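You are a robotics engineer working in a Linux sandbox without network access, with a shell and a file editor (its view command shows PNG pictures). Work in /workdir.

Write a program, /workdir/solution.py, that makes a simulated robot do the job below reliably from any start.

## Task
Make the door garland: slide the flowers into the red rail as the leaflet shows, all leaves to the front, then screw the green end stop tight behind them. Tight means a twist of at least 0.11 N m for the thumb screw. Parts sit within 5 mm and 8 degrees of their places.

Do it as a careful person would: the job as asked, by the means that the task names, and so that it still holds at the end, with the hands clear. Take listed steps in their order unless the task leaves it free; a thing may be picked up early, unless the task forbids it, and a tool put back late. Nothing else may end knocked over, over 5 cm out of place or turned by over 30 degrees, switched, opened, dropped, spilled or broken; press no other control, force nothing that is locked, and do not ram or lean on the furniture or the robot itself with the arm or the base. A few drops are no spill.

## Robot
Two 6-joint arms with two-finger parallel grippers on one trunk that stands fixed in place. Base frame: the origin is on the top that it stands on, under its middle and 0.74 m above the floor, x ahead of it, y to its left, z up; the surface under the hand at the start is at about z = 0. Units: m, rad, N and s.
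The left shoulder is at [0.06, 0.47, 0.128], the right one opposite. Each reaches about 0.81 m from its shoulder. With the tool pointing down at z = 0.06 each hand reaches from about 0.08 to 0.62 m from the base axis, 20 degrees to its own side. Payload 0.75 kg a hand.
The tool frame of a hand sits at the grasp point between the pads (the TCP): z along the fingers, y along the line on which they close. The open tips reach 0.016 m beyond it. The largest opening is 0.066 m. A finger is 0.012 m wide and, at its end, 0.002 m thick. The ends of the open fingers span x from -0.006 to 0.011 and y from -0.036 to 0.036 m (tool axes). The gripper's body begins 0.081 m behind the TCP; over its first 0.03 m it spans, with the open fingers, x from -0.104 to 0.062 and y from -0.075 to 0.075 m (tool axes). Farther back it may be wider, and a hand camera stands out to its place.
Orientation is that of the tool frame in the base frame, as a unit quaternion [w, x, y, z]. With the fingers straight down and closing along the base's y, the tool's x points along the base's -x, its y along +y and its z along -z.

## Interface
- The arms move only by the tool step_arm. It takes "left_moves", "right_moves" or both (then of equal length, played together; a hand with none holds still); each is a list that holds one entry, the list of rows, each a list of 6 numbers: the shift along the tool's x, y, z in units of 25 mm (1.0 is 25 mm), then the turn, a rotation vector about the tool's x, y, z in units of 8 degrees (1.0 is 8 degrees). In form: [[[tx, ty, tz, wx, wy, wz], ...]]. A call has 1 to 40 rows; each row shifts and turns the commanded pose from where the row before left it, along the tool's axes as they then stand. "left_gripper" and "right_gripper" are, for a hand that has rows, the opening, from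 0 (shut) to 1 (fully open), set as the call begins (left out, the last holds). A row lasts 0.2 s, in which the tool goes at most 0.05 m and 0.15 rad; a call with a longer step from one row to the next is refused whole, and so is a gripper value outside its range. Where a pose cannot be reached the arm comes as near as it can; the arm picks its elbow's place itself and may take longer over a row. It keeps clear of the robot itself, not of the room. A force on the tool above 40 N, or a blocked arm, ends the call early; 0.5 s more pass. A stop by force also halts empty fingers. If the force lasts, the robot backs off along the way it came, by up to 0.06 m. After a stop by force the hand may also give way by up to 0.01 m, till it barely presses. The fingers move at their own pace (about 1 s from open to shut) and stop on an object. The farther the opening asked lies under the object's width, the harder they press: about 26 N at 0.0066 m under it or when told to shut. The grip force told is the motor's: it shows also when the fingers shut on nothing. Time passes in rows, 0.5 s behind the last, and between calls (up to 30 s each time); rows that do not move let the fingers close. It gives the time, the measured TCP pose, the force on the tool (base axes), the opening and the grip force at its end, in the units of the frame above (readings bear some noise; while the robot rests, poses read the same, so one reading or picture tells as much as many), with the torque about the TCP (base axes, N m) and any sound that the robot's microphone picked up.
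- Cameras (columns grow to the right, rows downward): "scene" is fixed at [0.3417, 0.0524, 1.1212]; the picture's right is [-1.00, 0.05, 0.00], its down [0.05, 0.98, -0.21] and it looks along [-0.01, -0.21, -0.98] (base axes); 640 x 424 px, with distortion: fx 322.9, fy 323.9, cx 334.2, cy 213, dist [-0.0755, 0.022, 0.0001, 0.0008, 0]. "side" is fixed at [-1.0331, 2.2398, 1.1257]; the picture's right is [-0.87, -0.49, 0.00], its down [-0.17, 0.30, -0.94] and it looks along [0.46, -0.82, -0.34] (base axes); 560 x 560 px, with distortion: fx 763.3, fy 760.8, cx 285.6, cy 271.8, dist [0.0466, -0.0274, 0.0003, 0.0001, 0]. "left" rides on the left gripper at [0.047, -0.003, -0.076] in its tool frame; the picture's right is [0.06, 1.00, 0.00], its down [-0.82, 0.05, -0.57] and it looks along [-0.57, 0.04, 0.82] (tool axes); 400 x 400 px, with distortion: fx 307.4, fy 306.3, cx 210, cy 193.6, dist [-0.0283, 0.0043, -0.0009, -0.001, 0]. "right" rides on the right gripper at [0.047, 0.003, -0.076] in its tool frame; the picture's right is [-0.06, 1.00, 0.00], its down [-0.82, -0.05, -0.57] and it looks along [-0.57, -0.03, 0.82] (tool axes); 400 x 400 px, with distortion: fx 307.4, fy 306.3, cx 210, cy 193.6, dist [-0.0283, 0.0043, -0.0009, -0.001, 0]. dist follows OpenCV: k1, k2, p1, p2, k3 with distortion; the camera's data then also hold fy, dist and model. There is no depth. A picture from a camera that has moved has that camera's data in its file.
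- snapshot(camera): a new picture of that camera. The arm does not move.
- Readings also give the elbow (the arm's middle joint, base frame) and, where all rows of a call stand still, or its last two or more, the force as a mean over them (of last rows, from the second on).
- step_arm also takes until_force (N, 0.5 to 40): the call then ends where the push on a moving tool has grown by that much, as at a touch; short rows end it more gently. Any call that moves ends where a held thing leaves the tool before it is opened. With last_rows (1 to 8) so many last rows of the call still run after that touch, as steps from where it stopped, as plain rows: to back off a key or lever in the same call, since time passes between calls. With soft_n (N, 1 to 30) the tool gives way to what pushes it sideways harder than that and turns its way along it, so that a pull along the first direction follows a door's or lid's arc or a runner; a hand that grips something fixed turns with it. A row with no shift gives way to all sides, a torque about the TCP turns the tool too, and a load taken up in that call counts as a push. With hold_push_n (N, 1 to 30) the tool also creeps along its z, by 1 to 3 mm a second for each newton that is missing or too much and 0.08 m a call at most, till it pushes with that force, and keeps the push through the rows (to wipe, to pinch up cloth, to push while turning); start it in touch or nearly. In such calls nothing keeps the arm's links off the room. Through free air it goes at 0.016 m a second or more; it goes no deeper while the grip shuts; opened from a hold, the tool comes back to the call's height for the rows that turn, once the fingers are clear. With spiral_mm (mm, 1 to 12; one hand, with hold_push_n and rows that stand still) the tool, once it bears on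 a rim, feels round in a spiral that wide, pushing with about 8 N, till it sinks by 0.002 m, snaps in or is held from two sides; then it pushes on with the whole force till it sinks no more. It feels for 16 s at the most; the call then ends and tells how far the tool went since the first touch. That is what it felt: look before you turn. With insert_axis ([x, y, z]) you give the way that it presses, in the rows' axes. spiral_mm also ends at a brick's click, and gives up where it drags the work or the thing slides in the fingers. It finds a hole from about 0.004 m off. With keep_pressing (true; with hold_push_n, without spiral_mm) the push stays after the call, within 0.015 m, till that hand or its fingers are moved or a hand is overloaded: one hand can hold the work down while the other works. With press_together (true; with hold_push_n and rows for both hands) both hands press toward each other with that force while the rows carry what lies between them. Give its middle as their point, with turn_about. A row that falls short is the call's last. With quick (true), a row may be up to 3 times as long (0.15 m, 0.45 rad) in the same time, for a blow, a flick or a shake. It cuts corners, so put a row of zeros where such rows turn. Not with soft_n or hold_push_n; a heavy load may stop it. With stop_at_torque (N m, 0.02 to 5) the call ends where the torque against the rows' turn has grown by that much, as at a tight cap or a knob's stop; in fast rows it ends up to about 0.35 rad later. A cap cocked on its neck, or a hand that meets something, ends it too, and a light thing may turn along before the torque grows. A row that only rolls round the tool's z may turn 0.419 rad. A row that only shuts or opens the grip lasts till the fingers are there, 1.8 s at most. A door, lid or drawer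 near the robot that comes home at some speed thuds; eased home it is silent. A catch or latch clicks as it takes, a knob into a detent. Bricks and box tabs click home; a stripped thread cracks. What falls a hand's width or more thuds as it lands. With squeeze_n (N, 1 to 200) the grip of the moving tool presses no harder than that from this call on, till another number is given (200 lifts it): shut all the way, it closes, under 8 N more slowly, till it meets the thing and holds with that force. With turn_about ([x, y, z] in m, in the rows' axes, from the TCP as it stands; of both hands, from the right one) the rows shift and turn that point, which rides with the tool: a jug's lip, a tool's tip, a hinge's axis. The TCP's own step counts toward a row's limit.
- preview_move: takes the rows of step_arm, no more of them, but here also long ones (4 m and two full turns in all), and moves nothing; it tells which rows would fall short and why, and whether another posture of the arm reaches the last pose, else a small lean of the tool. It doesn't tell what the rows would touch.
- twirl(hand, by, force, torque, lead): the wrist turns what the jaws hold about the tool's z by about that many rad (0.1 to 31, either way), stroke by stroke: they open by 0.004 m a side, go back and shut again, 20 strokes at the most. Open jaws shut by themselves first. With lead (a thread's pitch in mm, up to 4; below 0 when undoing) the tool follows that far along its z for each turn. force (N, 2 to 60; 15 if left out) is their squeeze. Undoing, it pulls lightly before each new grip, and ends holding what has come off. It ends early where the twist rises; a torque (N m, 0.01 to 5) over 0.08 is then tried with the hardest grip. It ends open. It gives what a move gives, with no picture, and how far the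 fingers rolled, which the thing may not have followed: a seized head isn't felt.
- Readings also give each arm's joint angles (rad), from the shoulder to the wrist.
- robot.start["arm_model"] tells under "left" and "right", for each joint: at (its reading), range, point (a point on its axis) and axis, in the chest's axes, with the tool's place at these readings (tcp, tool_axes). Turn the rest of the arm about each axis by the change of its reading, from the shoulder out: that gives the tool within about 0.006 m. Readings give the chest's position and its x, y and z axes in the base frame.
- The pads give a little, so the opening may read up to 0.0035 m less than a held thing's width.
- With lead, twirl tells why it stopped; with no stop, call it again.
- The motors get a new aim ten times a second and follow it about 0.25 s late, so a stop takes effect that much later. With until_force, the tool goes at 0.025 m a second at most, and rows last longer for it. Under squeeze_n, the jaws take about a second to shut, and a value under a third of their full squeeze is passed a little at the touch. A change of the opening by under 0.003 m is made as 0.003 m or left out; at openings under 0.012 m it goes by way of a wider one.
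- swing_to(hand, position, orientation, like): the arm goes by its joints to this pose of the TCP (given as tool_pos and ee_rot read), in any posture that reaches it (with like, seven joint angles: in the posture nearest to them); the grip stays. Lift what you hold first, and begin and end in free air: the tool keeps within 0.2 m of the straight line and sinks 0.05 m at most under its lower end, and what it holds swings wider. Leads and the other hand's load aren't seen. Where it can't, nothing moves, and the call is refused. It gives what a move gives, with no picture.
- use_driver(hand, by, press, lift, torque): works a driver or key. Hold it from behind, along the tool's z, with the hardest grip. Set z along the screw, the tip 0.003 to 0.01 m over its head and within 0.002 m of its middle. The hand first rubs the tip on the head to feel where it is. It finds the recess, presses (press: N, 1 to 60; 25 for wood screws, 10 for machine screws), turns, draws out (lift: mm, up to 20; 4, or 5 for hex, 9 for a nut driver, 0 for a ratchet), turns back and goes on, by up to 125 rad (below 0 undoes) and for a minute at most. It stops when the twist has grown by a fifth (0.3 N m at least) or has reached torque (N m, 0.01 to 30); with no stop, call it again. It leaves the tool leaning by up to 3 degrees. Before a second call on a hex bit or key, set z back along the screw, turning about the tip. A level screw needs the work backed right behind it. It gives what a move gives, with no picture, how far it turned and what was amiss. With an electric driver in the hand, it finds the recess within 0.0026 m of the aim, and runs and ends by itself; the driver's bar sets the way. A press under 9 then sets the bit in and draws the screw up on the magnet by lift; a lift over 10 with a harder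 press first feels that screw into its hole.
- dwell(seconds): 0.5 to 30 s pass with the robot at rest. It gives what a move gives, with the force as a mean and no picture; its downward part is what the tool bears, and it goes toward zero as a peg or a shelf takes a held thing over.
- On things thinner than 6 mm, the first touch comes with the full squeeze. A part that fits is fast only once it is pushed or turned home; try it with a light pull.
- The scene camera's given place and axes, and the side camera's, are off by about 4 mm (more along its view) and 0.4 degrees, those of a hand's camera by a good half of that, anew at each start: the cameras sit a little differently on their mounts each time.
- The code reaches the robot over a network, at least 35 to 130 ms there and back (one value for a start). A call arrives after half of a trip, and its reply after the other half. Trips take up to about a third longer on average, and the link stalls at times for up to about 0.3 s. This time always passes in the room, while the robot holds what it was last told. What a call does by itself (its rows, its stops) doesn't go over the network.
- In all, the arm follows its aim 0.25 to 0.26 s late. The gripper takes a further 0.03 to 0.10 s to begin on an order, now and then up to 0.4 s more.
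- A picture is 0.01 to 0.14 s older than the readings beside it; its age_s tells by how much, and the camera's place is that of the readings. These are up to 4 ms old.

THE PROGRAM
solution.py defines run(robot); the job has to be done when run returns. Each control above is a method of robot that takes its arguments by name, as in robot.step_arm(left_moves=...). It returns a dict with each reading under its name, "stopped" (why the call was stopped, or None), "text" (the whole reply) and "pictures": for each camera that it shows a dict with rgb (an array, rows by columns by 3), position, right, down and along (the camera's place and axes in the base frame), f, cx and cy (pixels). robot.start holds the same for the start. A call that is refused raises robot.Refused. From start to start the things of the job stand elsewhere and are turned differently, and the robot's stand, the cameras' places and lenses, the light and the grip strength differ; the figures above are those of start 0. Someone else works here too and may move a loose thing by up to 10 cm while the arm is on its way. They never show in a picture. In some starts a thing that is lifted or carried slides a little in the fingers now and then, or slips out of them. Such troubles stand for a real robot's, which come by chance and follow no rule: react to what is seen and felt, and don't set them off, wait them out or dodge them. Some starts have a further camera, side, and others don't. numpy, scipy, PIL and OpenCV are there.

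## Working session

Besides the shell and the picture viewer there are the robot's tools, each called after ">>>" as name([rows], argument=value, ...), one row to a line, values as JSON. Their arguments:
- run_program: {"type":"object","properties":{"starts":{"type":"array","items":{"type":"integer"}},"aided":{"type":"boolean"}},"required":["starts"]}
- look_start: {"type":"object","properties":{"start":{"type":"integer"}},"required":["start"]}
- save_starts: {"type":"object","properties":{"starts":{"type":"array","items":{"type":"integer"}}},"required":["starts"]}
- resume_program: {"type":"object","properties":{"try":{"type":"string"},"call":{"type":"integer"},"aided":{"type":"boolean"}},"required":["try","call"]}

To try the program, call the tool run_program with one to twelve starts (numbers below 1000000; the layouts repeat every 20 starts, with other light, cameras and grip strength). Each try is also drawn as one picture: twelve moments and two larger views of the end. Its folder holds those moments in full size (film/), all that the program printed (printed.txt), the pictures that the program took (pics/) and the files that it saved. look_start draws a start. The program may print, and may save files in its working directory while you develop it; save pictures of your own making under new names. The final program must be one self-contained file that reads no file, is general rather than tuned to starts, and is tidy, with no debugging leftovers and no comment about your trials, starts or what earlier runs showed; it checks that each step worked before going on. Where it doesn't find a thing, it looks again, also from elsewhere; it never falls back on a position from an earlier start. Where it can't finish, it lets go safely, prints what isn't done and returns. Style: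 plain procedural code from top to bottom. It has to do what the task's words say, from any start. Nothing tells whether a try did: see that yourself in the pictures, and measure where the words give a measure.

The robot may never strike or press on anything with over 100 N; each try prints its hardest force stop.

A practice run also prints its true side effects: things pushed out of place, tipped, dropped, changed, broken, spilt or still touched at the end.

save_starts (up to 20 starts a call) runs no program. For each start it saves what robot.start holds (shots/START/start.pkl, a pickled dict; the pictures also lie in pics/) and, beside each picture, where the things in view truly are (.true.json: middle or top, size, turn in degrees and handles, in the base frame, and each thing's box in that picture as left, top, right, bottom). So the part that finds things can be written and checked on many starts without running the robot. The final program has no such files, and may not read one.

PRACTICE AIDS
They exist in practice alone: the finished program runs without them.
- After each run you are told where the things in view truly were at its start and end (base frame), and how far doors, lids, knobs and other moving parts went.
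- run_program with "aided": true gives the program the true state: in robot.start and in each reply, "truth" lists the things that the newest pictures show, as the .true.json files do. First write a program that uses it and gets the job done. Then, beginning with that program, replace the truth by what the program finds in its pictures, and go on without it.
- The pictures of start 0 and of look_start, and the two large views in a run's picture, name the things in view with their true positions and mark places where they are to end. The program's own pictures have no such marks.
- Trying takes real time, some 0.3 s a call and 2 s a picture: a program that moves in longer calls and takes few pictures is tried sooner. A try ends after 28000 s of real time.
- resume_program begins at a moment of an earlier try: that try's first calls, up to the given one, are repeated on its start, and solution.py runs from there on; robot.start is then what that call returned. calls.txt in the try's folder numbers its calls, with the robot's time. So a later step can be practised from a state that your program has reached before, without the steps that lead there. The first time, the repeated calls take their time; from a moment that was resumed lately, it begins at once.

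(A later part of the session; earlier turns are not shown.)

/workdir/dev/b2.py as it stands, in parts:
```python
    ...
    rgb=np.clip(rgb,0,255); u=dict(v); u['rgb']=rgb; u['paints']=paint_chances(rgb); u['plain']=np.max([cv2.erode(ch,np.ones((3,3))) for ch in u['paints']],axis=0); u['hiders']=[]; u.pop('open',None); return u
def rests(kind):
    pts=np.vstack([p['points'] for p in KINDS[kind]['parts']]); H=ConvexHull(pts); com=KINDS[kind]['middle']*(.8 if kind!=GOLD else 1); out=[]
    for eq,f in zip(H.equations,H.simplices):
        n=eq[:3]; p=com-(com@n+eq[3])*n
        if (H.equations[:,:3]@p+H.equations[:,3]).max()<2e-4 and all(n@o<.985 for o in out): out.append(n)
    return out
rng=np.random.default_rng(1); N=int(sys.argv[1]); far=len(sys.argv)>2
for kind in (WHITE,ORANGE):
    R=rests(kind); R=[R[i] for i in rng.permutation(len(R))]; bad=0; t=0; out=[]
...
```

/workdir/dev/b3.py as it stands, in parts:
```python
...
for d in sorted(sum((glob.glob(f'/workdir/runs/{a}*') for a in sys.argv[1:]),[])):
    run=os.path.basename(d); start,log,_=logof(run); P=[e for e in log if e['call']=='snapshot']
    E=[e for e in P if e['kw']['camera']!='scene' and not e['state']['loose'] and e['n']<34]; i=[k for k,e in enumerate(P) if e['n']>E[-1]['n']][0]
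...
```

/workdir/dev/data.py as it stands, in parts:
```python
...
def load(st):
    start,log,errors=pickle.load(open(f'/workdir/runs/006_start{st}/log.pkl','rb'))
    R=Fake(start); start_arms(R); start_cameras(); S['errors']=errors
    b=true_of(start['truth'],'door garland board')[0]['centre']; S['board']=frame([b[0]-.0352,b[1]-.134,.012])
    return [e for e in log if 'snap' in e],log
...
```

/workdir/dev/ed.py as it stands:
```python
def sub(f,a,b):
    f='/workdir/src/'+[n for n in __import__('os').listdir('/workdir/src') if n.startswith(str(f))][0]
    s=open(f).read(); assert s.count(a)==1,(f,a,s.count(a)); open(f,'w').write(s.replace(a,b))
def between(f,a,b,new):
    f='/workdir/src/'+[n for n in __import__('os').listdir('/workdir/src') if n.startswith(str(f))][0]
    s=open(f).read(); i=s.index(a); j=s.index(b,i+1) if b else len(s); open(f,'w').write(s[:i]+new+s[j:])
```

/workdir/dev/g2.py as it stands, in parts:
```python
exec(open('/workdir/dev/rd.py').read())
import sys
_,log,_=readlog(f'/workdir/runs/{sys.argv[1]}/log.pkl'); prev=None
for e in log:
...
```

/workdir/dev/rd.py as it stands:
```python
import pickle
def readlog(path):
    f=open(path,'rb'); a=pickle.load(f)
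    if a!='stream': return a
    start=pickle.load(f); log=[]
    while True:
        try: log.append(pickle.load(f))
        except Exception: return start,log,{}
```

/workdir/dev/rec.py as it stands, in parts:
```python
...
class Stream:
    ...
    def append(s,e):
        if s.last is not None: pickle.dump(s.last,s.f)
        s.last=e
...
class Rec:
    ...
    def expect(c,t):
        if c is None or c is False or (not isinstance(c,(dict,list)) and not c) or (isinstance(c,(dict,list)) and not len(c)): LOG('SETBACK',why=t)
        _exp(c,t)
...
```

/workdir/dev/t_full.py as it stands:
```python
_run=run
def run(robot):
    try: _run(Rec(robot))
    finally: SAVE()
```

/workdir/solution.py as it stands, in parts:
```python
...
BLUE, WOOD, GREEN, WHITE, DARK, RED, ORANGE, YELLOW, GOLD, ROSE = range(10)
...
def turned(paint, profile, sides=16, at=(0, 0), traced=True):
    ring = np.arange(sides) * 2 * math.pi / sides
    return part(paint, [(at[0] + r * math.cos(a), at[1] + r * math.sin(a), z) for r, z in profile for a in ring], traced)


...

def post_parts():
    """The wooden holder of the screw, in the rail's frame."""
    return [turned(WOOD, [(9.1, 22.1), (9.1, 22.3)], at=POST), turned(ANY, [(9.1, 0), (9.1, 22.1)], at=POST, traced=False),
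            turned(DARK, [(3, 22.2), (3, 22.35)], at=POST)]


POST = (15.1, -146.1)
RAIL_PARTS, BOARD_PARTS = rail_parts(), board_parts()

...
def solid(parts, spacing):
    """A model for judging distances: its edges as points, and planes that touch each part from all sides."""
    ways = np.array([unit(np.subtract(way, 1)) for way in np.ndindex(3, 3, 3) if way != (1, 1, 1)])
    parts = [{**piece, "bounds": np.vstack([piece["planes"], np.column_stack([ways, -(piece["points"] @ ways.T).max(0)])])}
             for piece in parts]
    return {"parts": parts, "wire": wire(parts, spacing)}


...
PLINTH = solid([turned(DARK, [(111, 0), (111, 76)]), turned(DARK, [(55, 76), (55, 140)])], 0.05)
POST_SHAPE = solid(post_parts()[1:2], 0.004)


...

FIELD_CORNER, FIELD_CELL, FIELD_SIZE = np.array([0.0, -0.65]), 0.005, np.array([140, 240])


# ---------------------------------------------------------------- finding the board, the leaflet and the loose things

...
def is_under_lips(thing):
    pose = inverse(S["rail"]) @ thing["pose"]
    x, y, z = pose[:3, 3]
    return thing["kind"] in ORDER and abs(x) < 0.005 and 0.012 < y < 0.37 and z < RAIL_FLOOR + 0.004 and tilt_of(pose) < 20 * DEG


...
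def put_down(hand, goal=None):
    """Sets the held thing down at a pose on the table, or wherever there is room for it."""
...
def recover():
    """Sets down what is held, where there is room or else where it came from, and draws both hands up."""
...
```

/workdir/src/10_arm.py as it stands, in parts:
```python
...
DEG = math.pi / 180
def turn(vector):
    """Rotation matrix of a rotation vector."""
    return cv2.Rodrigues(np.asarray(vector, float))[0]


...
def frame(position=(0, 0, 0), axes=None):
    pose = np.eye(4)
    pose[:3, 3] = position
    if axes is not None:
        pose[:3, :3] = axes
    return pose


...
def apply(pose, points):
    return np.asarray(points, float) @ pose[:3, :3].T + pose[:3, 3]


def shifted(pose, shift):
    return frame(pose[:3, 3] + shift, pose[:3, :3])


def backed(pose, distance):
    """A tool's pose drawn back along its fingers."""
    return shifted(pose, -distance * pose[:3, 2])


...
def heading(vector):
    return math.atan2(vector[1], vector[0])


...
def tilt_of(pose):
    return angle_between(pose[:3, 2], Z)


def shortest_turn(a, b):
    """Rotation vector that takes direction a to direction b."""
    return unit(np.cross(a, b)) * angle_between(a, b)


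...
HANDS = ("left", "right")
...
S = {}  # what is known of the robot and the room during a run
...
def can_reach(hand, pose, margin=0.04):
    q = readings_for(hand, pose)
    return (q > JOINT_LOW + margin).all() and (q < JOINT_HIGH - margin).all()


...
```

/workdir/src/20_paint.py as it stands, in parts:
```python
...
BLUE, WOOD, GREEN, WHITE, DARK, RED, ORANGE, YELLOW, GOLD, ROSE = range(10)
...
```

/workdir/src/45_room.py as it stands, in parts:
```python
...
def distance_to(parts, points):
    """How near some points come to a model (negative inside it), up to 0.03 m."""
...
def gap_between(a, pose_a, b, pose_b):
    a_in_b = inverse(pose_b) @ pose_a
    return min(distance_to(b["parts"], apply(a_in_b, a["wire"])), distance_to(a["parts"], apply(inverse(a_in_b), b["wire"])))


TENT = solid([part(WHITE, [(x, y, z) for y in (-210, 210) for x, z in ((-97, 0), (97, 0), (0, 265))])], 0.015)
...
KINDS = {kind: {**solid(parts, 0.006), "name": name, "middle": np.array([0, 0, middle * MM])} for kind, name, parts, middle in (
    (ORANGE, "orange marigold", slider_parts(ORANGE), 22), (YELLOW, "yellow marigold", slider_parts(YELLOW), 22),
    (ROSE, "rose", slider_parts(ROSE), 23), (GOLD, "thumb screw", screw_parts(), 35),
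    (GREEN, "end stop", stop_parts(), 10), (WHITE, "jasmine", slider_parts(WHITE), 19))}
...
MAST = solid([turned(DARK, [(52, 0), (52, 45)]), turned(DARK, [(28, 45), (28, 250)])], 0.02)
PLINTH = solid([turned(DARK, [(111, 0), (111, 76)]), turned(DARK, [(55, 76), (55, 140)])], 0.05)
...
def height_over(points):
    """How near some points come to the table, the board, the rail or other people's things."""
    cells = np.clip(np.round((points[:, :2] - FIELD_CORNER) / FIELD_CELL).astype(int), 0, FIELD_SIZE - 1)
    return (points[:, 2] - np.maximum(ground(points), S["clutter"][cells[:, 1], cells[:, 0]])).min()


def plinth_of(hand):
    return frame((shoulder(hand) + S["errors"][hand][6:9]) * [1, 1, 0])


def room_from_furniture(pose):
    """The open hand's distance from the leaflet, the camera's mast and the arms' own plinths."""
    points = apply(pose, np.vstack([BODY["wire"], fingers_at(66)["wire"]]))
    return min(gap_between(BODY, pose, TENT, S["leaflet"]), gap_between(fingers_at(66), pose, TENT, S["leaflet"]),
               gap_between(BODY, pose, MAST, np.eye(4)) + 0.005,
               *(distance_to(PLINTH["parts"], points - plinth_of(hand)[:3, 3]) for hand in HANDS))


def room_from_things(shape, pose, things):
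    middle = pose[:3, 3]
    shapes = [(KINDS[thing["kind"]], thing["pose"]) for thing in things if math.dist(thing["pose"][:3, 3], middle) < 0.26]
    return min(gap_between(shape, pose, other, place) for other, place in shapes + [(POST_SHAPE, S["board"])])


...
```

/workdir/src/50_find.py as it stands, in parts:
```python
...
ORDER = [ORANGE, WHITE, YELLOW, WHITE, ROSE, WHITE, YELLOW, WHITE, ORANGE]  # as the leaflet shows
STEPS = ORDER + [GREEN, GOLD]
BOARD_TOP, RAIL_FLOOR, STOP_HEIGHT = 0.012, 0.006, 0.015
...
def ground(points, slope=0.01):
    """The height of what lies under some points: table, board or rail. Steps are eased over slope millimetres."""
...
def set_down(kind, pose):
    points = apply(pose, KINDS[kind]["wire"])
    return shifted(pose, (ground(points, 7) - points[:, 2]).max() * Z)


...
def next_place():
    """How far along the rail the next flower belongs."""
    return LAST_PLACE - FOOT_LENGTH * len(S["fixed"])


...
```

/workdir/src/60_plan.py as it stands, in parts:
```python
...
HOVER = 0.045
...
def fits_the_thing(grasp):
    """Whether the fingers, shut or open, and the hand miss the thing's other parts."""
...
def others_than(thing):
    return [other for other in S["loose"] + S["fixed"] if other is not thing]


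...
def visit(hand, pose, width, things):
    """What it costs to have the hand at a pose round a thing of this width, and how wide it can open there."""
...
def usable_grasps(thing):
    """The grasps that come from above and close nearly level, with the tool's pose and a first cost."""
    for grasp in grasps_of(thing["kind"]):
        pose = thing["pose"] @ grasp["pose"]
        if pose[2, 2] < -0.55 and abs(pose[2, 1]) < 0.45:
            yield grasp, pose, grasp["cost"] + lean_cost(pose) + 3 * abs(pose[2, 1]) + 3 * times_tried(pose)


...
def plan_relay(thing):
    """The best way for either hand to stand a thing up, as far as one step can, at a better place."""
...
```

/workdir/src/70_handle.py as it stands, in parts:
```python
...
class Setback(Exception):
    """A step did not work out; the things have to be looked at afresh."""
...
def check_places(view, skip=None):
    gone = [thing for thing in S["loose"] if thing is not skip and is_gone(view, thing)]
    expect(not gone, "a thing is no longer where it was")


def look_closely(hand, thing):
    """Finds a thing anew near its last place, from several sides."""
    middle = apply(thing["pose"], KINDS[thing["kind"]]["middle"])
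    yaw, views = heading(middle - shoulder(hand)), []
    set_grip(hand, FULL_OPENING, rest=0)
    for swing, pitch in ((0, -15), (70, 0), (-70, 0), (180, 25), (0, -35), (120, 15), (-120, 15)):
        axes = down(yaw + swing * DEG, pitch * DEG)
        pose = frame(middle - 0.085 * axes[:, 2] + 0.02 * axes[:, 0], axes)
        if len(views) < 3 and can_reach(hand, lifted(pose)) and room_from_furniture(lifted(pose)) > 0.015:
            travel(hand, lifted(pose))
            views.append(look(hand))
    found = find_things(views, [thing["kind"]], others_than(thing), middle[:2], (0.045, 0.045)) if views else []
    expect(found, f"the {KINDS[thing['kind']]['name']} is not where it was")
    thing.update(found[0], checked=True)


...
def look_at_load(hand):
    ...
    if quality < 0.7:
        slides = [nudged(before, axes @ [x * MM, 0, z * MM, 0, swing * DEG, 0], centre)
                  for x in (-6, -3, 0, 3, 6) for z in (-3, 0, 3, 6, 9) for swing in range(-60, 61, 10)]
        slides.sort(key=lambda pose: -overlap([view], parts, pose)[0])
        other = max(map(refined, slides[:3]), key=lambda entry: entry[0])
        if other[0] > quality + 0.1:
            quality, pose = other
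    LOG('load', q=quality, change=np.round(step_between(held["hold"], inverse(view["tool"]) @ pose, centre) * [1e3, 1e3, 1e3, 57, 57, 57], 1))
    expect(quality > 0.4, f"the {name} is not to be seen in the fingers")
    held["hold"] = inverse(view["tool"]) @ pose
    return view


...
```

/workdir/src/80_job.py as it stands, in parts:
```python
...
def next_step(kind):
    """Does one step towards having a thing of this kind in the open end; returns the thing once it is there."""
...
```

View /workdir/v/m.png

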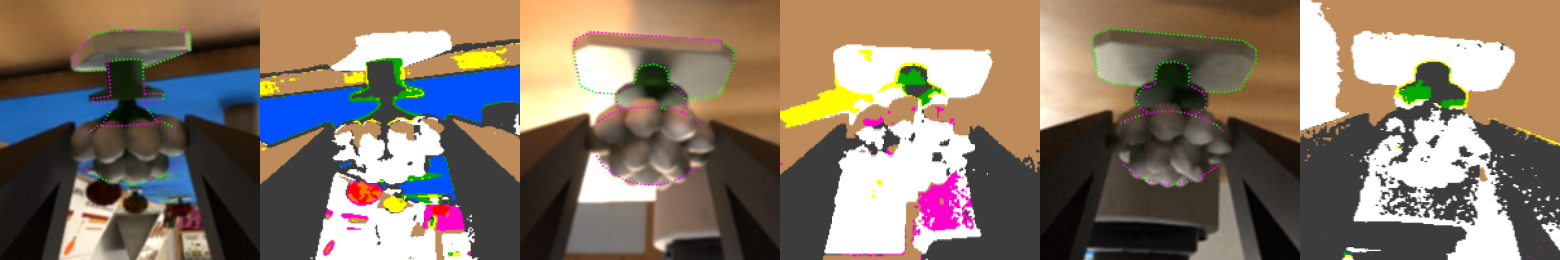

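```bash
cd /workdir && sed -i 's/expect(quality > 0.4, f"the {name} is not/expect(quality > 0.3, f"the {name} is not/' src/70_handle.py && cat dev/p0.py dev/p1.py; cat > /tmp/m.py <<'EOF'
# where did the other person move things?
exec(open('/workdir/dev/rd.py').read())
import glob,os,numpy as np
for d in sorted(glob.glob('/workdir/runs/01[3467]*')):
    _,log,_=readlog(d+'/log.pkl'); P=[e for e in log if e['call']=='snapshot']
    for i,e in enumerate(log):
        if e.get('tag')=='SETBACK' and ('no longer' in e['why'] or 'not where' in e['why']):
            n=[x['n'] for x in log[:i] if 'n' in x][-1]
            def sc(Q): return [(t['name'][:4],t['centre'],t['tilt']) for t in Q['out']['truth'] if any(k in t['name'] for k in('slider','stop','screw'))]
            A=[x for x in P if x['kw']['camera']=='scene' and x['n']<n-1][-1]; B=[x for x in P if x['kw']['camera']=='scene' and x['n']>=n][0]
            a,b=sc(A),sc(B); f=lambda a,b:[t for t in a if min(np.linalg.norm(np.subtract(t[1],u[1])) for u in b)>.01]
            print(os.path.basename(d),n,f(a,b),'->',f(b,a))
EOF
python /tmp/m.py | cut -c1-260
```

```text
exec(open('/workdir/dev/data.py').read())
W={}
for st in STARTS:
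    L,log=load(st); lf=true_of(S['robot'].start['truth'],'door garland leaflet')[0]; S['leaflet']=frame([*lf['centre'][:2],0],turn((lf['yaw']+90)*DEG*Z))
    S.update(loose=[],fixed=[],held=None)
    V=[placed(e) for e in L if e['tag']=='survey']; S['loose']=[{**t,'failed':[]} for t in find_things(V,ORDER+[GREEN,GOLD],[])]; map_clutter(V)
    W[st]={k:S[k] for k in('loose','fixed','held','clutter','board','leaflet','errors','shoulder')}
pickle.dump(W,open('dev/worlds.pkl','wb'))
exec(open('/workdir/dev/geo.py').read())
import time
W=pickle.load(open('dev/worlds.pkl','rb'))
def plot():
    im=cv2.cvtColor(cv2.resize((S['clutter']/.07*255).astype(np.uint8),None,fx=2.5,fy=2.5,interpolation=cv2.INTER_NEAREST),cv2.COLOR_GRAY2BGR)
    def poly(parts,pose,col=None):
        for p in parts:
            h=cv2.convexHull(((apply(pose,p['points'])[:,:2]-FIELD_CORNER)*500).astype(np.int32))
            if col: cv2.polylines(im,[h],True,col)
            else: cv2.fillConvexPoly(im,h,COLS[p['paint']])
    poly(BOARD_PARTS[:1]+RAIL_PARTS[:1],S['board'],(255,100,0)); poly(TENT['parts'],S['leaflet'],(0,255,255))
    for t in S['loose']+S['fixed']: poly(KINDS[t['kind']]['parts'],t['pose'])
    return im[40:560]
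COLS=[(255,80,0),(90,140,190),(0,170,0),(255,255,255),(60,60,60),(200,0,255),(0,120,255),(0,200,160),(0,255,255),(0,0,255)]
def overview(): return None
def check_places(v): pass
acts=[]
def desc(plan):
    t=plan['thing']; g=plan['grasp']; T=t['pose']@g['pose']
    return f"{plan['hand'][0]}{t['kind']}" + (f"[t{tilt_of(t['pose'])/DEG:.0f}>{tilt_of(plan['goal'])/DEG:.0f} b{g['pitch']/DEG:.0f} w{g['width']*1000:.0f}+{(plan['width']-g['width'])*1000:.0f}]" if tilt_of(t['pose'])>.1 or g['pitch'] or g['askew']>.1 or plan['width']-g['width']<.019 else '')
def take(plan): return True
def seat(plan): acts.append(desc(plan)); plan['thing']['pose']=plan['goal']
def relay(thing):
    plan=plan_relay(thing)
    if not plan: raise Setback('no relay %d'%thing['kind'])
    acts.append('~'+desc(plan)); g=plan['goal']
    if tilt_of(g)<30*DEG: g=set_down(thing['kind'],frame(g[:3,3],turn(shortest_turn(g[:3,2],Z))@g[:3,:3]))
    thing['pose']=g
def slide_home(t):
    end=LAST_PLACE-FOOT_LENGTH*len(S['fixed'])
    for y in np.arange(-.014,end+.003,.01):
        if not can_reach('right',pusher_at(t,y)): acts.append(f'!push{y:.2f}'); break
    if not can_reach('right',shifted(pusher_at(t,end-.04),.06*Z)): acts.append('!back')
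    t['pose']=shifted(t['pose'],(end-.002)*Y); return True
def recover(): raise RuntimeError
ims=[]
for st in [int(a) for a in sys.argv[1:]] or W:
    S.update(W[st]); S['rail']=S['board']; S['stale']=False; acts.clear(); t0=time.time(); ims.append(plot())
    try:
        for k in ORDER+[GREEN,GOLD]: finish_one(k)
    except RuntimeError: acts.append('FAIL')
    print(st,f'{time.time()-t0:.0f}s',*acts)
cv2.imwrite('v/m.png',grid(ims,5))
013_start28 129 [('jasm', [0.323, -0.233, 0.028], 0)] -> [('jasm', [0.391, -0.218, 0.028], 0)]
013_start39 311 [('jasm', [0.171, -0.003, 0.016], 0)] -> [('jasm', [0.157, 0.077, 0.016], 0)]
014_start4 556 [('end ', [0.286, -0.286, 0.02], 0)] -> [('end ', [0.323, -0.244, 0.02], 0)]
016_start12 448 [('jasm', [0.546, 0.273, 0.016], 180)] -> [('jasm', [0.161, 0.004, 0.016], 104)]
016_start9 82 [('mari', [0.432, -0.167, 0.029], 0)] -> [('mari', [0.404, -0.229, 0.029], 0)]
017_start16 56 [('jasm', [0.26, -0.185, 0.028], 0)] -> [('jasm', [0.313, -0.259, 0.028], 0)]
017_start18 155 [('mari', [0.422, -0.238, 0.029], 0), ('mari', [0.422, -0.098, 0.029], 0)] -> [('mari', [0.286, -0.156, 0.035], 0), ('mari', [0.423, -0.161, 0.029], 0)]
017_start24 33 [('jasm', [0.247, -0.029, 0.028], 0)] -> [('jasm', [0.273, -0.046, 0.028], 0)]
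017_start40 249 [('rose', [0.161, 0.022, 0.017], 0)] -> [('rose', [0.112, 0.008, 0.017], 0)]
```

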